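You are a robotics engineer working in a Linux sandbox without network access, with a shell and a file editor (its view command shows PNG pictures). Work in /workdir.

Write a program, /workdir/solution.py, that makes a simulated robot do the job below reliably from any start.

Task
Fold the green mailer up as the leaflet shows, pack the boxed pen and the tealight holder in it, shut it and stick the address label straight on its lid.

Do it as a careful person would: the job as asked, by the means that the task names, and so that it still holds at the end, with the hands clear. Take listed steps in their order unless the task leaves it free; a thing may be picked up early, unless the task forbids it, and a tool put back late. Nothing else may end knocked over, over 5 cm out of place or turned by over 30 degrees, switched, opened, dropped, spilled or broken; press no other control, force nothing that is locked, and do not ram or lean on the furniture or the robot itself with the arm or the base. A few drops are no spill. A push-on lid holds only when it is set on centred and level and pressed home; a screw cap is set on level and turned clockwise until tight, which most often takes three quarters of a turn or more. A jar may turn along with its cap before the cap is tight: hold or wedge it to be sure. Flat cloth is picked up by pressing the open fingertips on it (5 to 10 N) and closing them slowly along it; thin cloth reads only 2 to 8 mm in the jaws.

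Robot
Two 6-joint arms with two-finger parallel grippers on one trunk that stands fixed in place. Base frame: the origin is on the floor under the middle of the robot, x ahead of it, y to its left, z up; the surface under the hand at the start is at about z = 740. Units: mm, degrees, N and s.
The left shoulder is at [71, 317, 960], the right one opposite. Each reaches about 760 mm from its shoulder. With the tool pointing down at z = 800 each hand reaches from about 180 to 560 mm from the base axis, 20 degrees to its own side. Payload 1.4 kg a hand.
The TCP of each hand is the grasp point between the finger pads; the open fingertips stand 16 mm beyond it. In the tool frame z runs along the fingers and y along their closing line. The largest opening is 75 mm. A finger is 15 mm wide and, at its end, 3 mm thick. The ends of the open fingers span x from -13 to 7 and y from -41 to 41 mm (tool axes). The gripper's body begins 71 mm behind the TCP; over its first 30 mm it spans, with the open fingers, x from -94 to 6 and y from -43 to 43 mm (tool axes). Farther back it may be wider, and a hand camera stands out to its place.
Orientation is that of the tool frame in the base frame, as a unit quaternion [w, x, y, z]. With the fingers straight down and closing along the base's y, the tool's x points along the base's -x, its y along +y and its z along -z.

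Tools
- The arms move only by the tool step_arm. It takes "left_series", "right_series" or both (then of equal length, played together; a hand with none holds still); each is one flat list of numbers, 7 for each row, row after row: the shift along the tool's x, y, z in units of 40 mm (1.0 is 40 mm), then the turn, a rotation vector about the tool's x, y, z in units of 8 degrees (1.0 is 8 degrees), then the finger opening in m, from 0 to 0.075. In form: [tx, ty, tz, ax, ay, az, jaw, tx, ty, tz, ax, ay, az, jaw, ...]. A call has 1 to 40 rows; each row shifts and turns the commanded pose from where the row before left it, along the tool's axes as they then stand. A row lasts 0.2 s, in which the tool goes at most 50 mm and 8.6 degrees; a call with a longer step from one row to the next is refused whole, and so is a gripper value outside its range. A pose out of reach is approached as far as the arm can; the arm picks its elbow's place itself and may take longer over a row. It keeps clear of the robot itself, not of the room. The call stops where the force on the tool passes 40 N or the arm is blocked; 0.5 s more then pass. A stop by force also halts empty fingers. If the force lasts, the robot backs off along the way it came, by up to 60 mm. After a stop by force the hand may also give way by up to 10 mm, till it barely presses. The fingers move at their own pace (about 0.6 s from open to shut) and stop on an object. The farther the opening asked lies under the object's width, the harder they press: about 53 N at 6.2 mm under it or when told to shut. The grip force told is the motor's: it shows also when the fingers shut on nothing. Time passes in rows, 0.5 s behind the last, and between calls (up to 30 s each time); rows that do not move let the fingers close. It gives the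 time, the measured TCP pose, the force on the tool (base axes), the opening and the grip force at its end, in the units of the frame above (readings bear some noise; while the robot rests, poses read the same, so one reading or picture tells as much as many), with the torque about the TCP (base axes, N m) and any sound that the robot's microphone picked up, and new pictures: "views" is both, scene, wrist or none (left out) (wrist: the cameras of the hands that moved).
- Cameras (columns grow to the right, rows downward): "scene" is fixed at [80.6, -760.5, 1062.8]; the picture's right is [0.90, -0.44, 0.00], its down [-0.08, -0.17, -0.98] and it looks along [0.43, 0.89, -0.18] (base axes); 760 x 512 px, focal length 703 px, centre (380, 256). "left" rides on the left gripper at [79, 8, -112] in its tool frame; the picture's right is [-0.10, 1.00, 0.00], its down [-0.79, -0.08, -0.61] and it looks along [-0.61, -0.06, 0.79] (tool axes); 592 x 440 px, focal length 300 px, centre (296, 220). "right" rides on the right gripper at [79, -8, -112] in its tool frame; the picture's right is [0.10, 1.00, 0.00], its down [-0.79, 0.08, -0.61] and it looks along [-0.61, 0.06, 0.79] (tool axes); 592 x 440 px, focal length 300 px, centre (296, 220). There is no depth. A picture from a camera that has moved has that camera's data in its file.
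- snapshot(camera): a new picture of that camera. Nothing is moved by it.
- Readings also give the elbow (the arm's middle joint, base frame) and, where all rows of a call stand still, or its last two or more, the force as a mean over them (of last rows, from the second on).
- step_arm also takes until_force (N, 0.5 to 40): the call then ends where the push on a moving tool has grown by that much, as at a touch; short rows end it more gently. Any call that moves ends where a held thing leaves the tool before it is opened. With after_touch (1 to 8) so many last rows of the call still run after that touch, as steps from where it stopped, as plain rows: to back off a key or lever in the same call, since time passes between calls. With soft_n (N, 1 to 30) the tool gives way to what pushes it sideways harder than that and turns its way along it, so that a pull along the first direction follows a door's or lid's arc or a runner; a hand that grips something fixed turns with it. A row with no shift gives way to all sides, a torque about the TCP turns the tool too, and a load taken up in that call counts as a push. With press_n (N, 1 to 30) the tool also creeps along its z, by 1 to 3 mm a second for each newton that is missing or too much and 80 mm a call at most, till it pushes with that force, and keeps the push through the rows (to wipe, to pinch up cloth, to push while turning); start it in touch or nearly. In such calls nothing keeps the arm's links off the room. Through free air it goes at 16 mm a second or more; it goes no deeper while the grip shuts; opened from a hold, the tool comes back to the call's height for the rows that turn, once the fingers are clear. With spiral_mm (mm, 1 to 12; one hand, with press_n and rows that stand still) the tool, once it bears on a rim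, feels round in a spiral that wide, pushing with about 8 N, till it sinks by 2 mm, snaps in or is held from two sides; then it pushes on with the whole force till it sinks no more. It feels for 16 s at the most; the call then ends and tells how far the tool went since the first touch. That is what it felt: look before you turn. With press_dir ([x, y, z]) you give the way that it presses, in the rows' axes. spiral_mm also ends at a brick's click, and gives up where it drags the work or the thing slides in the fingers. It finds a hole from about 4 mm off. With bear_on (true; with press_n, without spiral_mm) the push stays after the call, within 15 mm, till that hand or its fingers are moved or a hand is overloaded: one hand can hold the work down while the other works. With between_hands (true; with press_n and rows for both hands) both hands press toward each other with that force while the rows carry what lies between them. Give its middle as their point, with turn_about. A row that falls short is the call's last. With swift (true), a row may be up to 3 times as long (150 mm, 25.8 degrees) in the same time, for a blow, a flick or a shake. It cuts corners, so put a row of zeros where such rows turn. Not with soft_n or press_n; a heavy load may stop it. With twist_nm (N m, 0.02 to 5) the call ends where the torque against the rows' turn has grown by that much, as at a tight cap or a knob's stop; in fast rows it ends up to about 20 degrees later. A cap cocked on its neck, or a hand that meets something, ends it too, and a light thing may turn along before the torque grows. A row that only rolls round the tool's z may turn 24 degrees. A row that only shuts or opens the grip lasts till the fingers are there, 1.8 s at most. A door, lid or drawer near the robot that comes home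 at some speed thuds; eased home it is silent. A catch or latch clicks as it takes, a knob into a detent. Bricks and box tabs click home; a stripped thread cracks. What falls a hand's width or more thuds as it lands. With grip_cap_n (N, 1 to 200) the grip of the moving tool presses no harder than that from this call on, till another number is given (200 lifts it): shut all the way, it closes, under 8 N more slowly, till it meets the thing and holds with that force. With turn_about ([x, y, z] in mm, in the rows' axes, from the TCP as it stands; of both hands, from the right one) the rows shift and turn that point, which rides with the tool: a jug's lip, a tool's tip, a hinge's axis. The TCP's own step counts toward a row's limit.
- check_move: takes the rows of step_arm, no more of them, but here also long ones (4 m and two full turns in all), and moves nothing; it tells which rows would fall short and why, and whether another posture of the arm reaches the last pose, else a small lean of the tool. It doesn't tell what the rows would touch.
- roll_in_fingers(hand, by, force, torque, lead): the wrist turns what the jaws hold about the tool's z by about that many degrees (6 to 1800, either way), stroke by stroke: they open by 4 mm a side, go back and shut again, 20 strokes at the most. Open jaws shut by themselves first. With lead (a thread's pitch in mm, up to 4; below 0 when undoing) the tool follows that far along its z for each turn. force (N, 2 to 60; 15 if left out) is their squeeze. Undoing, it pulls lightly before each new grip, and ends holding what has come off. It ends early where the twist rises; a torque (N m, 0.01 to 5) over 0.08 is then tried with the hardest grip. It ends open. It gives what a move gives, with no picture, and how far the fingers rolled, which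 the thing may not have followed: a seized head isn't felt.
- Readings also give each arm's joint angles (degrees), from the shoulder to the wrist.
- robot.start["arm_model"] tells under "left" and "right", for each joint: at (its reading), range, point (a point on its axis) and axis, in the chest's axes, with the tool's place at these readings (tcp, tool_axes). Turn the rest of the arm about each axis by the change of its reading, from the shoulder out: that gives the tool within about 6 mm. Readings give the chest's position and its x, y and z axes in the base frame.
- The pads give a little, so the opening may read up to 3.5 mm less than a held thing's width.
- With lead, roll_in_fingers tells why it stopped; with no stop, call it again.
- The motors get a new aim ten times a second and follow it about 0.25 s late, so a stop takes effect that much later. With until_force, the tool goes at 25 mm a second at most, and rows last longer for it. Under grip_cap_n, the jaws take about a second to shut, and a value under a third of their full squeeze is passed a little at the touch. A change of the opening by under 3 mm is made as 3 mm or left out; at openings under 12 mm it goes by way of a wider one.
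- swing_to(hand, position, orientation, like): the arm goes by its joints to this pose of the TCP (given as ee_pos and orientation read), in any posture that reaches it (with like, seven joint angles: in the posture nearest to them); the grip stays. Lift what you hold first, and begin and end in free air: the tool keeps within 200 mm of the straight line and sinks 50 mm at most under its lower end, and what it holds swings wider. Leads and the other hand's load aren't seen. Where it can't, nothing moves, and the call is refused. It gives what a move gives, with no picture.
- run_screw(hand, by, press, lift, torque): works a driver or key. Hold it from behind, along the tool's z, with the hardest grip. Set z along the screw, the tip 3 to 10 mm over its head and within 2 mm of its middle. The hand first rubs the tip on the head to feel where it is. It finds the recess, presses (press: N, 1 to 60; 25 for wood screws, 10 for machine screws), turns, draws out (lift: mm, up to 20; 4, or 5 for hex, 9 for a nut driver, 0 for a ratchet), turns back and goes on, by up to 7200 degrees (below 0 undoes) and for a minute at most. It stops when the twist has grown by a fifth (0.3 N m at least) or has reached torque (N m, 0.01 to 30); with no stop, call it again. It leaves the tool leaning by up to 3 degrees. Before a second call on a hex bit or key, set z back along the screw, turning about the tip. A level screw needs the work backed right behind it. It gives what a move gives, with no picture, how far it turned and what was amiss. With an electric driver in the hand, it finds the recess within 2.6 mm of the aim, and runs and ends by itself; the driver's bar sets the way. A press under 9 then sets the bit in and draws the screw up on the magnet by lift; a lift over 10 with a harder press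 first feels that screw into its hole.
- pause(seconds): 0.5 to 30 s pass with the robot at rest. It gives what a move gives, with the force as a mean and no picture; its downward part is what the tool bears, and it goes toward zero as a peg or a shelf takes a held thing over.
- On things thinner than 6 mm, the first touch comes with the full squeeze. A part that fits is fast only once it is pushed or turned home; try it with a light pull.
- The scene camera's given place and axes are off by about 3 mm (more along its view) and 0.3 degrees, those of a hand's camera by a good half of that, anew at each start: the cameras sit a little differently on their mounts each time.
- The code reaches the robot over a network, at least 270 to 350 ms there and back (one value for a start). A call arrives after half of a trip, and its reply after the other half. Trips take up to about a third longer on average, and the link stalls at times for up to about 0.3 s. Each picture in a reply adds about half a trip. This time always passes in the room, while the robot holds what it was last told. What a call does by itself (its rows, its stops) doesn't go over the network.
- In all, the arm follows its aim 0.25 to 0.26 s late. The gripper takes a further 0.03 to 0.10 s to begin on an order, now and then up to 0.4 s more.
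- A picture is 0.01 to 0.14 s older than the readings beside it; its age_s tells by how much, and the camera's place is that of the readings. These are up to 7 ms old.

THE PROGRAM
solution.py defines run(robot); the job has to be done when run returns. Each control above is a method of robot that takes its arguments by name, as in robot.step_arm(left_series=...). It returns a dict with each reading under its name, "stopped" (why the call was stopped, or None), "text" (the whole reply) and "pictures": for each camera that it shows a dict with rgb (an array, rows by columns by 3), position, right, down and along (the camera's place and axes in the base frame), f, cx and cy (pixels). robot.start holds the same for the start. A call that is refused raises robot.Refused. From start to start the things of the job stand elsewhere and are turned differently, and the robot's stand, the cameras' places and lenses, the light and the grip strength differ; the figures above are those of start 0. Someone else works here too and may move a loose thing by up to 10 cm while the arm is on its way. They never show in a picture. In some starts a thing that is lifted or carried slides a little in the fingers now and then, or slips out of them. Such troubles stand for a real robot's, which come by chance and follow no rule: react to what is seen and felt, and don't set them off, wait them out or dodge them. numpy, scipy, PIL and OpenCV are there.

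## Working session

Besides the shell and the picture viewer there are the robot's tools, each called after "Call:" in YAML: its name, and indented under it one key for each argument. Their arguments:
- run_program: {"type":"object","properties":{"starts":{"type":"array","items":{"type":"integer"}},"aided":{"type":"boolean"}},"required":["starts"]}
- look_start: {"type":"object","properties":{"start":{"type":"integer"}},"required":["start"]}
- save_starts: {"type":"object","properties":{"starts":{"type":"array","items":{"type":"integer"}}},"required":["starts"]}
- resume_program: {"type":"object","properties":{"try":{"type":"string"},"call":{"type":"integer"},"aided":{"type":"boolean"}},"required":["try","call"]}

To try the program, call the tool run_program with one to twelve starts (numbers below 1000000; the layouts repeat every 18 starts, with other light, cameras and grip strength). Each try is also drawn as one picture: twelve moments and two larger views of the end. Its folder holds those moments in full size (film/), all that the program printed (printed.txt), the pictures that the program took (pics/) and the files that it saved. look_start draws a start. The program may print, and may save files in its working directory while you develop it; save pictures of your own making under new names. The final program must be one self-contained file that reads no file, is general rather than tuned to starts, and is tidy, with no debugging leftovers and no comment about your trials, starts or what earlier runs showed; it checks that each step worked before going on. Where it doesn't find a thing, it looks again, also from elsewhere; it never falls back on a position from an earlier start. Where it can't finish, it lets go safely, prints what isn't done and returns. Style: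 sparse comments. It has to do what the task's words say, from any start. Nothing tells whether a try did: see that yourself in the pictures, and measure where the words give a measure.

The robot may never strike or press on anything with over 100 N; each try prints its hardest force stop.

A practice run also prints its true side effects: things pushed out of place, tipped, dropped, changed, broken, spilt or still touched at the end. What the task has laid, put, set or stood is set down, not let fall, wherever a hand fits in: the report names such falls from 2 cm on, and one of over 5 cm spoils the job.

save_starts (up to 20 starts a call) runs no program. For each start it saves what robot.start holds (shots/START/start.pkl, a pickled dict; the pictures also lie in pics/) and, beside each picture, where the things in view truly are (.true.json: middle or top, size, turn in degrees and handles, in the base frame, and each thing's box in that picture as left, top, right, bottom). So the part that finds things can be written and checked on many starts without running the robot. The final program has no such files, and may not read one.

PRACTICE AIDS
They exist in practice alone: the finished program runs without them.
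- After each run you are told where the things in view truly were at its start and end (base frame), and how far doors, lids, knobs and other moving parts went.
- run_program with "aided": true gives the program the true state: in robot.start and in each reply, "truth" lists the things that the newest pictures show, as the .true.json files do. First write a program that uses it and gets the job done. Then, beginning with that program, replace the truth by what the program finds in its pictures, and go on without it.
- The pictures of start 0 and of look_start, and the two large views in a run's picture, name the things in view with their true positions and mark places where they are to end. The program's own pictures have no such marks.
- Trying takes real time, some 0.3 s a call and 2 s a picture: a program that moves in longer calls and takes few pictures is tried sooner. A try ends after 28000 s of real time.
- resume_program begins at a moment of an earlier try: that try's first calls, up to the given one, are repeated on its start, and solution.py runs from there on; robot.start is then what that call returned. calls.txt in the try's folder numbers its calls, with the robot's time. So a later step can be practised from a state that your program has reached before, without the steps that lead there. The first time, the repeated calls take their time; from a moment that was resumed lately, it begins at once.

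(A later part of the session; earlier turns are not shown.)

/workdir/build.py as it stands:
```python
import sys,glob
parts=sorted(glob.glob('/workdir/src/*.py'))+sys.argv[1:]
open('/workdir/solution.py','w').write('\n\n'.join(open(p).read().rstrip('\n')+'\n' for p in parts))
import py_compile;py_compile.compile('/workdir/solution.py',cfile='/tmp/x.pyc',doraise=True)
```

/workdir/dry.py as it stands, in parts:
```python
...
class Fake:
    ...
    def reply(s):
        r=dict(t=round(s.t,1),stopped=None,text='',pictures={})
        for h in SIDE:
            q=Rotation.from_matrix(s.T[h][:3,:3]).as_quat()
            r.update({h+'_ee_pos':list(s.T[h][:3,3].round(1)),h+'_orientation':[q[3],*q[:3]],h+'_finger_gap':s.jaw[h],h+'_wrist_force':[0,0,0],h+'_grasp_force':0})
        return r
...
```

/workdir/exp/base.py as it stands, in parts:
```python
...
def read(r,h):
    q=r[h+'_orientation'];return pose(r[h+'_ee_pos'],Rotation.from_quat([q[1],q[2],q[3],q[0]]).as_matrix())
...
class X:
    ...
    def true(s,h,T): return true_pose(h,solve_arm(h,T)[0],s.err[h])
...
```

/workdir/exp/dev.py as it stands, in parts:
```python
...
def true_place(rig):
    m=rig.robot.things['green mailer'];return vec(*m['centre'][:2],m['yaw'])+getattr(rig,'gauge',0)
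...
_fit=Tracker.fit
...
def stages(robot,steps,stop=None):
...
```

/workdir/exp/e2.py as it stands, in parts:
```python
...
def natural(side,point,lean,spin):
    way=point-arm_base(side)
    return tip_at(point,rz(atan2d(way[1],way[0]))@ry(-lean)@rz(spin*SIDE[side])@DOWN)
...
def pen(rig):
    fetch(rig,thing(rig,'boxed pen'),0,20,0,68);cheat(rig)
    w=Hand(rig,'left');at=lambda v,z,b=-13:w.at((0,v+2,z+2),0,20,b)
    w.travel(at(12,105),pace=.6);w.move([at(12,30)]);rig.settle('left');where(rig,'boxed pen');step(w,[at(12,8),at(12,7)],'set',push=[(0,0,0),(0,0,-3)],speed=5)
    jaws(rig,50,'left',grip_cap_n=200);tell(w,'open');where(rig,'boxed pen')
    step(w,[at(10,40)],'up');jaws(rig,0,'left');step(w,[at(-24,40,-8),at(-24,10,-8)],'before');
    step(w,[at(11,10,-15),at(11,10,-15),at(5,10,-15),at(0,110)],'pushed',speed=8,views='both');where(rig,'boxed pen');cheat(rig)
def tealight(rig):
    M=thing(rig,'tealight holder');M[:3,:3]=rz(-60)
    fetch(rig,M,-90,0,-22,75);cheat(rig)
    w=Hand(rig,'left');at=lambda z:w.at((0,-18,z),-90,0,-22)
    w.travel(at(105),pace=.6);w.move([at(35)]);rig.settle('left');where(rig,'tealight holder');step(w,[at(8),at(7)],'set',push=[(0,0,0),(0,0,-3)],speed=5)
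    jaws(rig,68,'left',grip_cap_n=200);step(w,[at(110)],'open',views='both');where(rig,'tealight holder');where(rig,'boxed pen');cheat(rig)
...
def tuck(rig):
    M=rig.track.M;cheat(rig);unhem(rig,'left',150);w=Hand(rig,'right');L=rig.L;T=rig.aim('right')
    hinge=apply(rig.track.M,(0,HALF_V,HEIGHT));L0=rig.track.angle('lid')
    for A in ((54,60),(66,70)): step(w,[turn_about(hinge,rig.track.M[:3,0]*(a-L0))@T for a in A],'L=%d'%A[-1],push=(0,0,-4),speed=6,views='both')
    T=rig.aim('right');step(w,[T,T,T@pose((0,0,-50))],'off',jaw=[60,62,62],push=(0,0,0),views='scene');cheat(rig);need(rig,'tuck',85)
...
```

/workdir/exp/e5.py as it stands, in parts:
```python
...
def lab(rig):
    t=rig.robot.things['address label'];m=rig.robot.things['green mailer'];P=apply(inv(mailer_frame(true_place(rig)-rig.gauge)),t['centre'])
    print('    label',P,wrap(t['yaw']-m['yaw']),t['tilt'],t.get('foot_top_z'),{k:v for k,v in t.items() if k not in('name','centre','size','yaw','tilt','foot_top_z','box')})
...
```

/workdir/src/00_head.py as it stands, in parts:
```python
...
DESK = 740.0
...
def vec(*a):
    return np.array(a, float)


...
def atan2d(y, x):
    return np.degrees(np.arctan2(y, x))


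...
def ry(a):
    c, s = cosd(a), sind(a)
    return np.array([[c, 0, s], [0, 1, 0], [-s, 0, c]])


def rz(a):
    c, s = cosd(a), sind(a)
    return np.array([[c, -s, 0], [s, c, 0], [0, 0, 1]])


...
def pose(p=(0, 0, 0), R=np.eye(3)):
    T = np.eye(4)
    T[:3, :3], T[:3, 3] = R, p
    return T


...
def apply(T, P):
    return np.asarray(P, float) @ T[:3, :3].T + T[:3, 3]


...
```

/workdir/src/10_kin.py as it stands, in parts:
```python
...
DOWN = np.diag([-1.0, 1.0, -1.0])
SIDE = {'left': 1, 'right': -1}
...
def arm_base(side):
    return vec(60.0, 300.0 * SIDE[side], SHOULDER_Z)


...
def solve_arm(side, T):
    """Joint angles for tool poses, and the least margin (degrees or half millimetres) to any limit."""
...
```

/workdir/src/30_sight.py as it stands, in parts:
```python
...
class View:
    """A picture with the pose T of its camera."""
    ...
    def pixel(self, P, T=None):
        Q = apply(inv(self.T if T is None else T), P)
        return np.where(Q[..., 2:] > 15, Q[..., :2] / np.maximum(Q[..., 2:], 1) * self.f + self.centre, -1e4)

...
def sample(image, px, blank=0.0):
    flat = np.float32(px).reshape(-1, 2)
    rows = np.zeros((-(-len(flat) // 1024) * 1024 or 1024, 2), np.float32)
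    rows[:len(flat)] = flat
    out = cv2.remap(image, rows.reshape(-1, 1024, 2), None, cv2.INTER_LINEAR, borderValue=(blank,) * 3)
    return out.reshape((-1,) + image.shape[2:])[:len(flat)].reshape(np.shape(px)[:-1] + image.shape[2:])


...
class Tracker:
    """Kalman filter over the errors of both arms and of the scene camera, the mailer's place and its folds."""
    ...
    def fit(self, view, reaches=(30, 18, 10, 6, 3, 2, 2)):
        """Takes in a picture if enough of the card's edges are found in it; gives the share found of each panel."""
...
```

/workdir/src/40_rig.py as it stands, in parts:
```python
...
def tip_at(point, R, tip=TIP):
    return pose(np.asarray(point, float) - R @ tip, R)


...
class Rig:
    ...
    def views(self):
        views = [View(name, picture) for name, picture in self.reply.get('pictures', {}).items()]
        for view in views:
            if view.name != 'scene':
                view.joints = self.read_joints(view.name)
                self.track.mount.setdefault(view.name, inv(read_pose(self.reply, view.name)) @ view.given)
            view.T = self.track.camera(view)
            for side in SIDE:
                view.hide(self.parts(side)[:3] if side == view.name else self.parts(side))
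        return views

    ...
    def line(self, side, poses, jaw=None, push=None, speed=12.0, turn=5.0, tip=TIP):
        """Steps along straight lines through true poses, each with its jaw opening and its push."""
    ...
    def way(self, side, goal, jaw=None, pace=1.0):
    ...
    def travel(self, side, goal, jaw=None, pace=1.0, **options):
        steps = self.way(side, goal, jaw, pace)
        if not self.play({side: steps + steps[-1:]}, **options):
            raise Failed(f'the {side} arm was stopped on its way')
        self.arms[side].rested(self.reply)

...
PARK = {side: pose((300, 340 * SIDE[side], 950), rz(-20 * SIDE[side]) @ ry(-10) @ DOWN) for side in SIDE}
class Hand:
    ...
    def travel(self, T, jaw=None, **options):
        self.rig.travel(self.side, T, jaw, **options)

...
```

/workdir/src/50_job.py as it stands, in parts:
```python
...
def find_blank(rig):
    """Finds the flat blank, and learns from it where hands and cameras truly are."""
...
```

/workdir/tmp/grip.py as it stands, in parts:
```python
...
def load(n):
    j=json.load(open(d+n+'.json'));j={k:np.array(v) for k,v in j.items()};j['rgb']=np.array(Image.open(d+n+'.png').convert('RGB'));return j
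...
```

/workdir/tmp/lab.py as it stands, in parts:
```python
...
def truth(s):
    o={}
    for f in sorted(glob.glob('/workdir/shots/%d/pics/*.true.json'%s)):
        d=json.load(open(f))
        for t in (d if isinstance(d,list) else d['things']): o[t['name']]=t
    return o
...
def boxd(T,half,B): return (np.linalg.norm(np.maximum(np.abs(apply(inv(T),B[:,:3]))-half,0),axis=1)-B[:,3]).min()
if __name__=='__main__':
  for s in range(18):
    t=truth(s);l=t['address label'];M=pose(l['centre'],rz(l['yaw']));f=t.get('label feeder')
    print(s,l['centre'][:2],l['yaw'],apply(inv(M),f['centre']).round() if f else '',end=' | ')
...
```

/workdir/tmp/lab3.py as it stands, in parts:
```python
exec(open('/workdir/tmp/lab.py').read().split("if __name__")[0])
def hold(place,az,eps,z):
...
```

View /tmp/m.png

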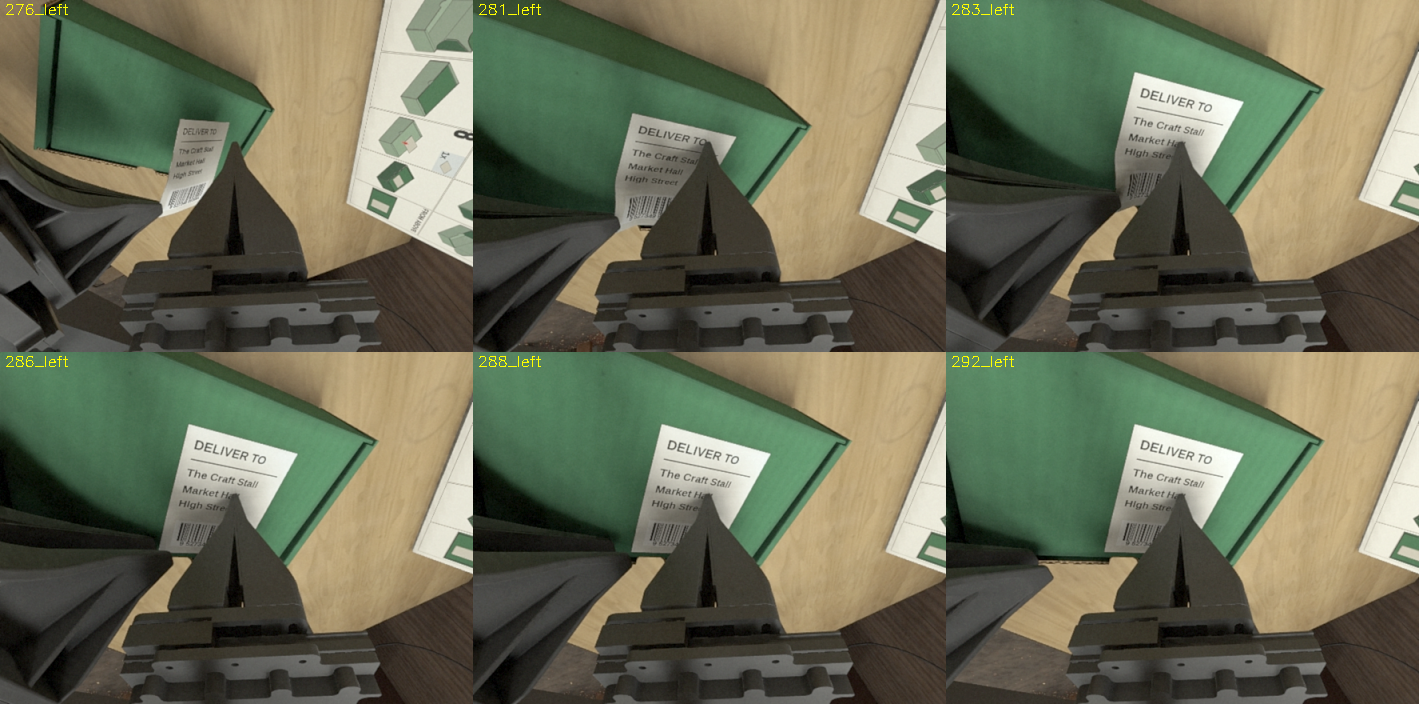

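```bash
cd /workdir
cat > tmp/ortho.py <<'E'
exec(open('/workdir/tmp/lab.py').read().split("if __name__")[0])
import pickle
tiles=[];X,Y=np.meshgrid(np.arange(900,100,-4.),np.arange(600,-600,-4.),indexing='ij');P=np.stack([X,Y,X*0+DESK],-1)
for s in range(18):
    st=pickle.load(open('/workdir/shots/%d/start.pkl'%s,'rb'));t=truth(s);out=np.zeros(X.shape+(3,),np.float32)
    for n in ('scene',):
        v=View(n,st['pictures'][n]);im=sample(v.rgb,v.pixel(P));m=im.sum(-1)>0;out[m]=im[m]
    out=np.ascontiguousarray(out[...,::-1].astype(np.uint8));px=lambda p:(int((600-p[1])/4),int((900-p[0])/4))
    for x in (200,300,400,500,600,700): cv2.line(out,(0,(900-x)//4),(12,(900-x)//4),(0,255,255),1)
    cv2.line(out,(150,0),(150,200),(255,255,255),1)
    for name,(a,b) in (('label feeder',(60,59)),('order board',(85,100)),('boxed pen',(67,20))):
        if name in t:
            q=t[name];C=apply(pose(q['centre'],rz(q['yaw'])),[(a,b,0),(-a,b,0),(-a,-b,0),(a,-b,0)]);cv2.polylines(out,[np.int32([px(p) for p in C])],True,(0,0,255),1)
    cv2.putText(out,str(s),(15,18),0,.6,(0,255,255),2);tiles.append(out)
    print(s,*[(n.split()[-1],[int(c) for c in t[n]['centre']],int(t[n]['yaw'])) for n in ('green mailer','label feeder','order board','boxed pen','tealight holder','mailer leaflet') if n in t])
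while len(tiles)%5: tiles.append(tiles[0]*0)
cv2.imwrite('/tmp/m.png',np.vstack([np.hstack(tiles[i:i+5]) for i in range(0,len(tiles),5)]))
E
python3 tmp/ortho.py | tr -d "'"
```

```text
0 (mailer, [391, 113, 741], -75) (feeder, [425, -272, 777], -76) (pen, [478, 519, 758], 28) (holder, [536, 447, 759], 26)
1 (mailer, [294, -56, 741], -93) (pen, [269, 392, 758], 54) (holder, [353, 352, 759], 52)
2 (mailer, [485, 122, 741], -62) (feeder, [496, -289, 777], -97) (pen, [605, 439, 758], -80) (holder, [518, 407, 759], -82)
3 (mailer, [384, -3, 741], -75) (pen, [456, 402, 758], -58) (holder, [388, 339, 759], -60)
4 (mailer, [321, 66, 741], -67) (pen, [326, 496, 758], -36) (holder, [287, 413, 759], -38)
5 (mailer, [394, 44, 741], -21) (pen, [404, 397, 758], -145) (holder, [339, 462, 759], -147)
6 (mailer, [393, -124, 741], -71) (board, [409, 302, 744], 16) (pen, [396, 350, 758], 18) (holder, [439, 269, 759], 16)
7 (mailer, [405, -99, 741], -61) (pen, [473, 287, 758], 134) (holder, [526, 363, 759], 132)
8 (mailer, [336, 7, 741], -57) (board, [269, 414, 744], 38) (pen, [238, 454, 758], 40) (holder, [310, 395, 759], 38)
9 (mailer, [417, -16, 741], -117) (pen, [621, 412, 758], -131) (holder, [541, 458, 759], -133)
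10 (mailer, [293, -54, 741], -74) (pen, [465, 404, 758], -6) (holder, [472, 312, 759], -8)
11 (mailer, [393, -164, 741], -57) (board, [508, 251, 744], -147) (pen, [536, 209, 758], -145) (holder, [470, 273, 759], -147)
12 (mailer, [382, -54, 741], -66) (pen, [489, 251, 758], -166) (holder, [451, 335, 759], -168)
13 (mailer, [320, -145, 741], -64) (pen, [499, 196, 758], -114) (holder, [409, 217, 759], -116)
14 (mailer, [432, -72, 741], -42) (feeder, [410, -428, 777], -67) (pen, [437, 371, 758], -12) (holder, [434, 278, 759], -14)
15 (mailer, [402, 53, 741], -123) (pen, [515, 401, 758], -84) (holder, [427, 374, 759], -86)
16 (mailer, [319, 113, 741], -69) (feeder, [381, -310, 777], -94) (pen, [517, 512, 758], -32) (holder, [483, 427, 759], -34)
17 (mailer, [444, 45, 741], -103) (board, [515, 412, 744], 179) (pen, [514, 362, 758], -179) (holder, [495, 452, 759], 179)
```

View /tmp/m.png

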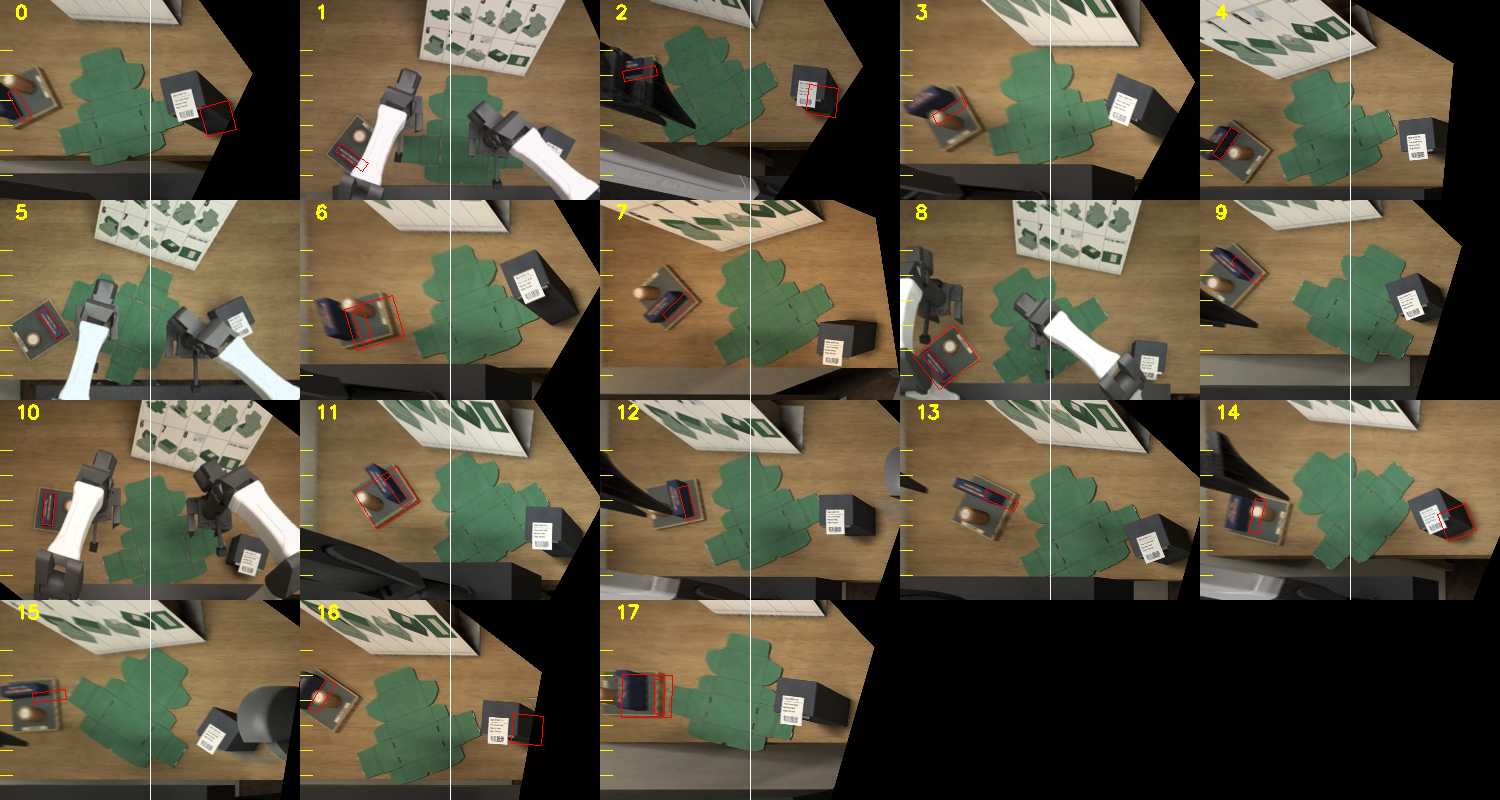

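```bash
cd /workdir && cat > tmp/crops.py <<'E'
import json,glob,cv2,numpy as np
tiles=[]
for s in range(18):
    best=None
    for f in glob.glob(f'/workdir/shots/{s}/pics/*.true.json'):
        d=json.load(open(f));T=d if isinstance(d,list) else d['things'];B=[t['box'] for t in T if t['name'] in('boxed pen','tealight holder')]
        if len(B)==2:
            B=np.array(B);b=np.r_[B[:,:2].min(0)-15,B[:,2:].max(0)+15].clip(0);a=(b[2]-b[0])*(b[3]-b[1])
            if not best or a>best[0]: best=a,f,b
    if not best: continue
    _,f,b=best;im=cv2.imread(f.replace('.true.json','.png'));c=im[b[1]:b[3],b[0]:b[2]];k=min(240/c.shape[1],200/c.shape[0]);c=cv2.resize(c,None,fx=k,fy=k,interpolation=cv2.INTER_CUBIC)
    t=np.zeros((202,242,3),np.uint8);t[:c.shape[0],:c.shape[1]]=c;cv2.putText(t,str(s)+f.split('_')[-1][0],(3,18),0,.6,(0,255,255),2);tiles.append(t)
while len(tiles)%6: tiles.append(tiles[0]*0)
cv2.imwrite('/tmp/m.png',np.vstack([np.hstack(tiles[i:i+6]) for i in range(0,len(tiles),6)]))
E
python3 tmp/crops.py; python3 - <<'E'
import json,glob
for s in range(18):
    o={}
    for f in glob.glob(f'/workdir/shots/{s}/pics/*.true.json'):
        d=json.load(open(f))
        for t in (d if isinstance(d,list) else d['things']): o[t['name']]=t
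    print(s,[(o[n]['size'],o[n].get('foot_top_z')) for n in('boxed pen','tealight holder','address label')]) if s in(0,1,2,7,12) else 0
E
```

```text
0 [([135.0, 40.0, 19.0], [749.0, 768.0]), ([56.0, 56.0, 20.0], [749.0, 769.0]), ([64.0, 86.0, 0.0], [814.0, 816.0])]
1 [([135.0, 40.0, 19.0], [749.0, 768.0]), ([56.0, 56.0, 20.0], [749.0, 769.0]), ([64.0, 86.0, 0.0], [814.0, 816.0])]
2 [([135.0, 40.0, 19.0], [749.0, 768.0]), ([56.0, 56.0, 20.0], [749.0, 769.0]), ([64.0, 86.0, 0.0], [814.0, 816.0])]
7 [([135.0, 40.0, 19.0], [749.0, 768.0]), ([56.0, 56.0, 20.0], [749.0, 769.0]), ([64.0, 86.0, 0.0], [814.0, 816.0])]
12 [([135.0, 40.0, 19.0], [749.0, 768.0]), ([56.0, 56.0, 20.0], [749.0, 769.0]), ([64.0, 86.0, 0.0], [814.0, 816.0])]Traceback (most recent call last):
  File "/workdir/tmp/crops.py", line 6, in <module>
    d=json.load(open(f));T=d if isinstance(d,list) else d['things'];B=[t['box'] for t in T if t['name'] in('boxed pen','tealight holder')]
                                                                       ~^^^^^^^
KeyError: 'box'
```

View /tmp/m.png

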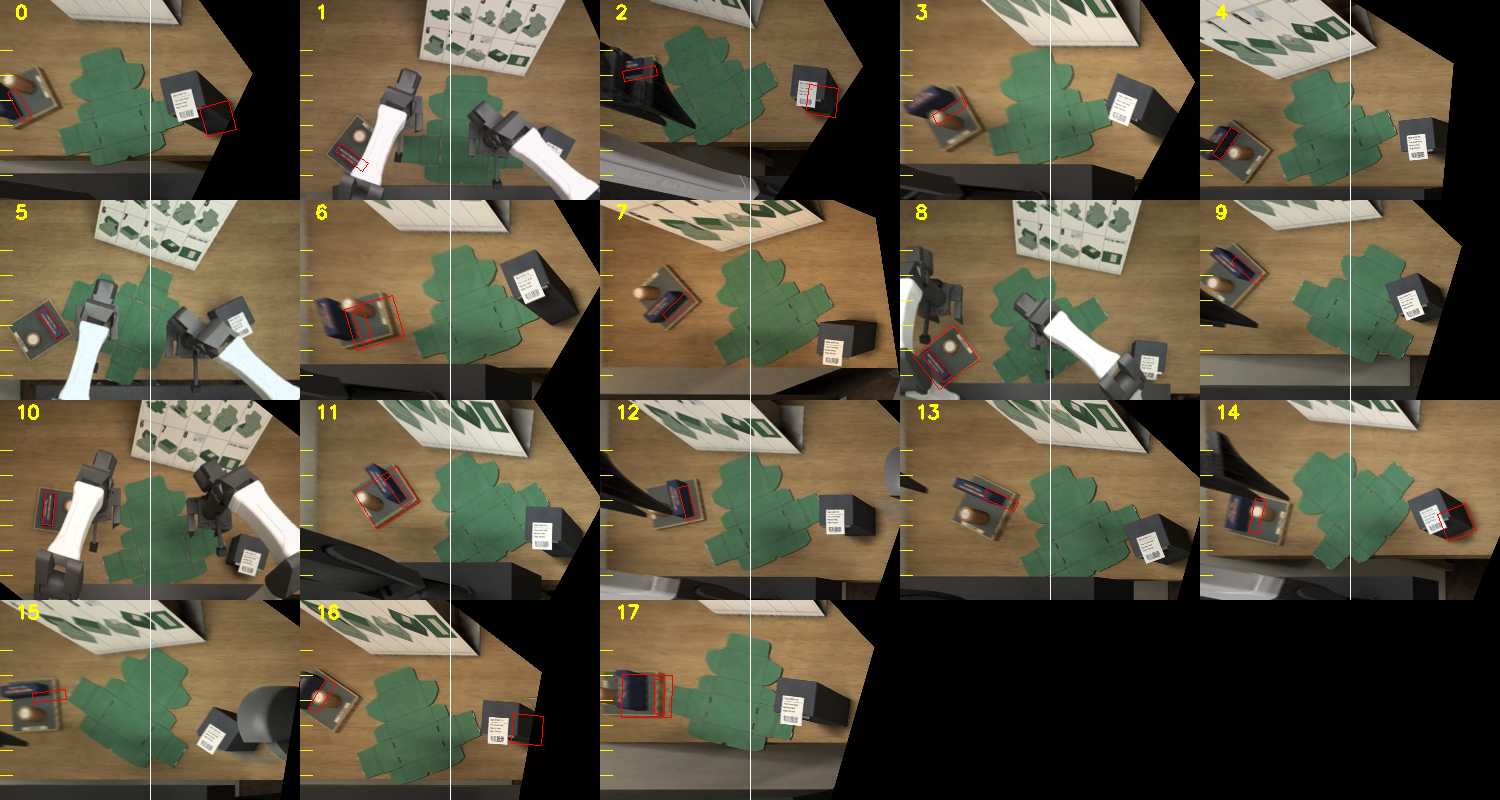

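```bash
cd /workdir && rm -f /tmp/m.png
cat > /tmp/a.py <<'E'
exec(open('/workdir/tmp/lab.py').read().split("if __name__")[0])
for side in ('left',):
  s=SIDE[side]
  for p,pitch,spin in (((380,330,985),0,-85),((380,330,985),0,85),((330,420,985),-5,30),((430,90,985),-15,0),((330,120,985),0,-70),((300,330,985),15,0),((460,340,985),-10,0)):
    p=vec(p[0],p[1]*s,p[2]);way=p-arm_base(side);R=rz(atan2d(way[1],way[0]))@ry(pitch)@rz(spin*s)@DOWN;T=tip_at(p,R);q,m=solve_arm(side,T)
    print(p,pitch,spin,q,m.round(),'cam',apply(T,(79,8,-112)),R@vec(-.61,-.06,.79))
E
python3 /tmp/a.py
```

```text
[380. 330. 985.] 0 -85 [ -2.3  12.5  85.8  81.7  -0.  -77.3] 6.0 cam [ 373.7  409.2 1113.5] [ 0.1 -0.6 -0.8]
[380. 330. 985.] 0 85 [13.  12.5 85.8 81.7 -0.  77.3] 6.0 cam [ 372.5  251.  1113.5] [ 0.1  0.6 -0.8]
[330. 420. 985.] -5 30 [27.9  8.9 89.6 76.6 -0.3 26.1] 11.0 cam [ 267.1  356.4 1106.7] [ 0.5  0.5 -0.7]
[430.  90. 985.] -15 0 [-29.6  31.   59.4  74.6  -0.    0. ] 13.0 cam [ 338.7  151.  1088.7] [ 0.7 -0.4 -0.6]
[330. 120. 985.] 0 -70 [-40.6  15.7  81.8  82.5  -0.  -63.1] 5.0 cam [ 356.5  194.9 1113.5] [-0.2 -0.6 -0.8]
[300. 330. 985.] 15 0 [ 7.1 17.4 84.2 93.4 -0.  -0. ] -5.0 cam [ 256.3  332.6 1129.6] [ 0.4 -0.  -0.9]
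[460. 340. 985.] -10 0 [ 5.7 30.9 59.4 79.8  0.   0. ] 8.0 cam [ 359.6  338.  1097.8] [ 0.7  0.  -0.7]
```

```bash
cd /workdir && cp src/50_job.py tmp/50_job_old.py && cat > exp/e6.py <<'E'
OVERVIEW = ((330, 120, -5, -70), (430, 90, -15, 0), (380, 330, -5, 85), (330, 420, -5, 30), (380, 330, -5, -85))
def survey(rig):
    log=[];views=rig.views
    def keep():
        log.append({k:v for k,v in rig.reply.items()});return views()
    rig.views=keep
    find_blank(rig);n=len(log)
    for side in SIDE:
        for x,y,pitch,spin in OVERVIEW:
            rig.travel(side,natural(side,vec(x,y*SIDE[side],965),-pitch,spin),views='wrist');v=rig.views()[0];rig.track.fit(v)
        rig.travel(side,PARK[side],views='both' if side=='right' else 'wrist');[rig.track.fit(v) for v in rig.views()]
    del rig.views
    pickle.dump(dict(log=log,n=n,track=rig.track.__dict__,things=rig.robot.things),open('survey.pkl','wb'))
    print('est-true',rig.track.place-true_place(rig))
_f=Tracker.fit
def quiet(self,view,*a,**k):
    ok=_fit(self,view,*a,**k);print('%s%.0f/%.0f'%(view.name[0],view.share*100,view.surprise),end=' ');return ok
Tracker.fit=quiet
def run(robot): stages(robot,[('survey',survey)])
E
python3 build.py exp/dev.py exp/e2.py exp/e6.py; df -h /workdir | tail -1
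```

```text
/dev/vda        252G  2.5G   79G   3% /
```

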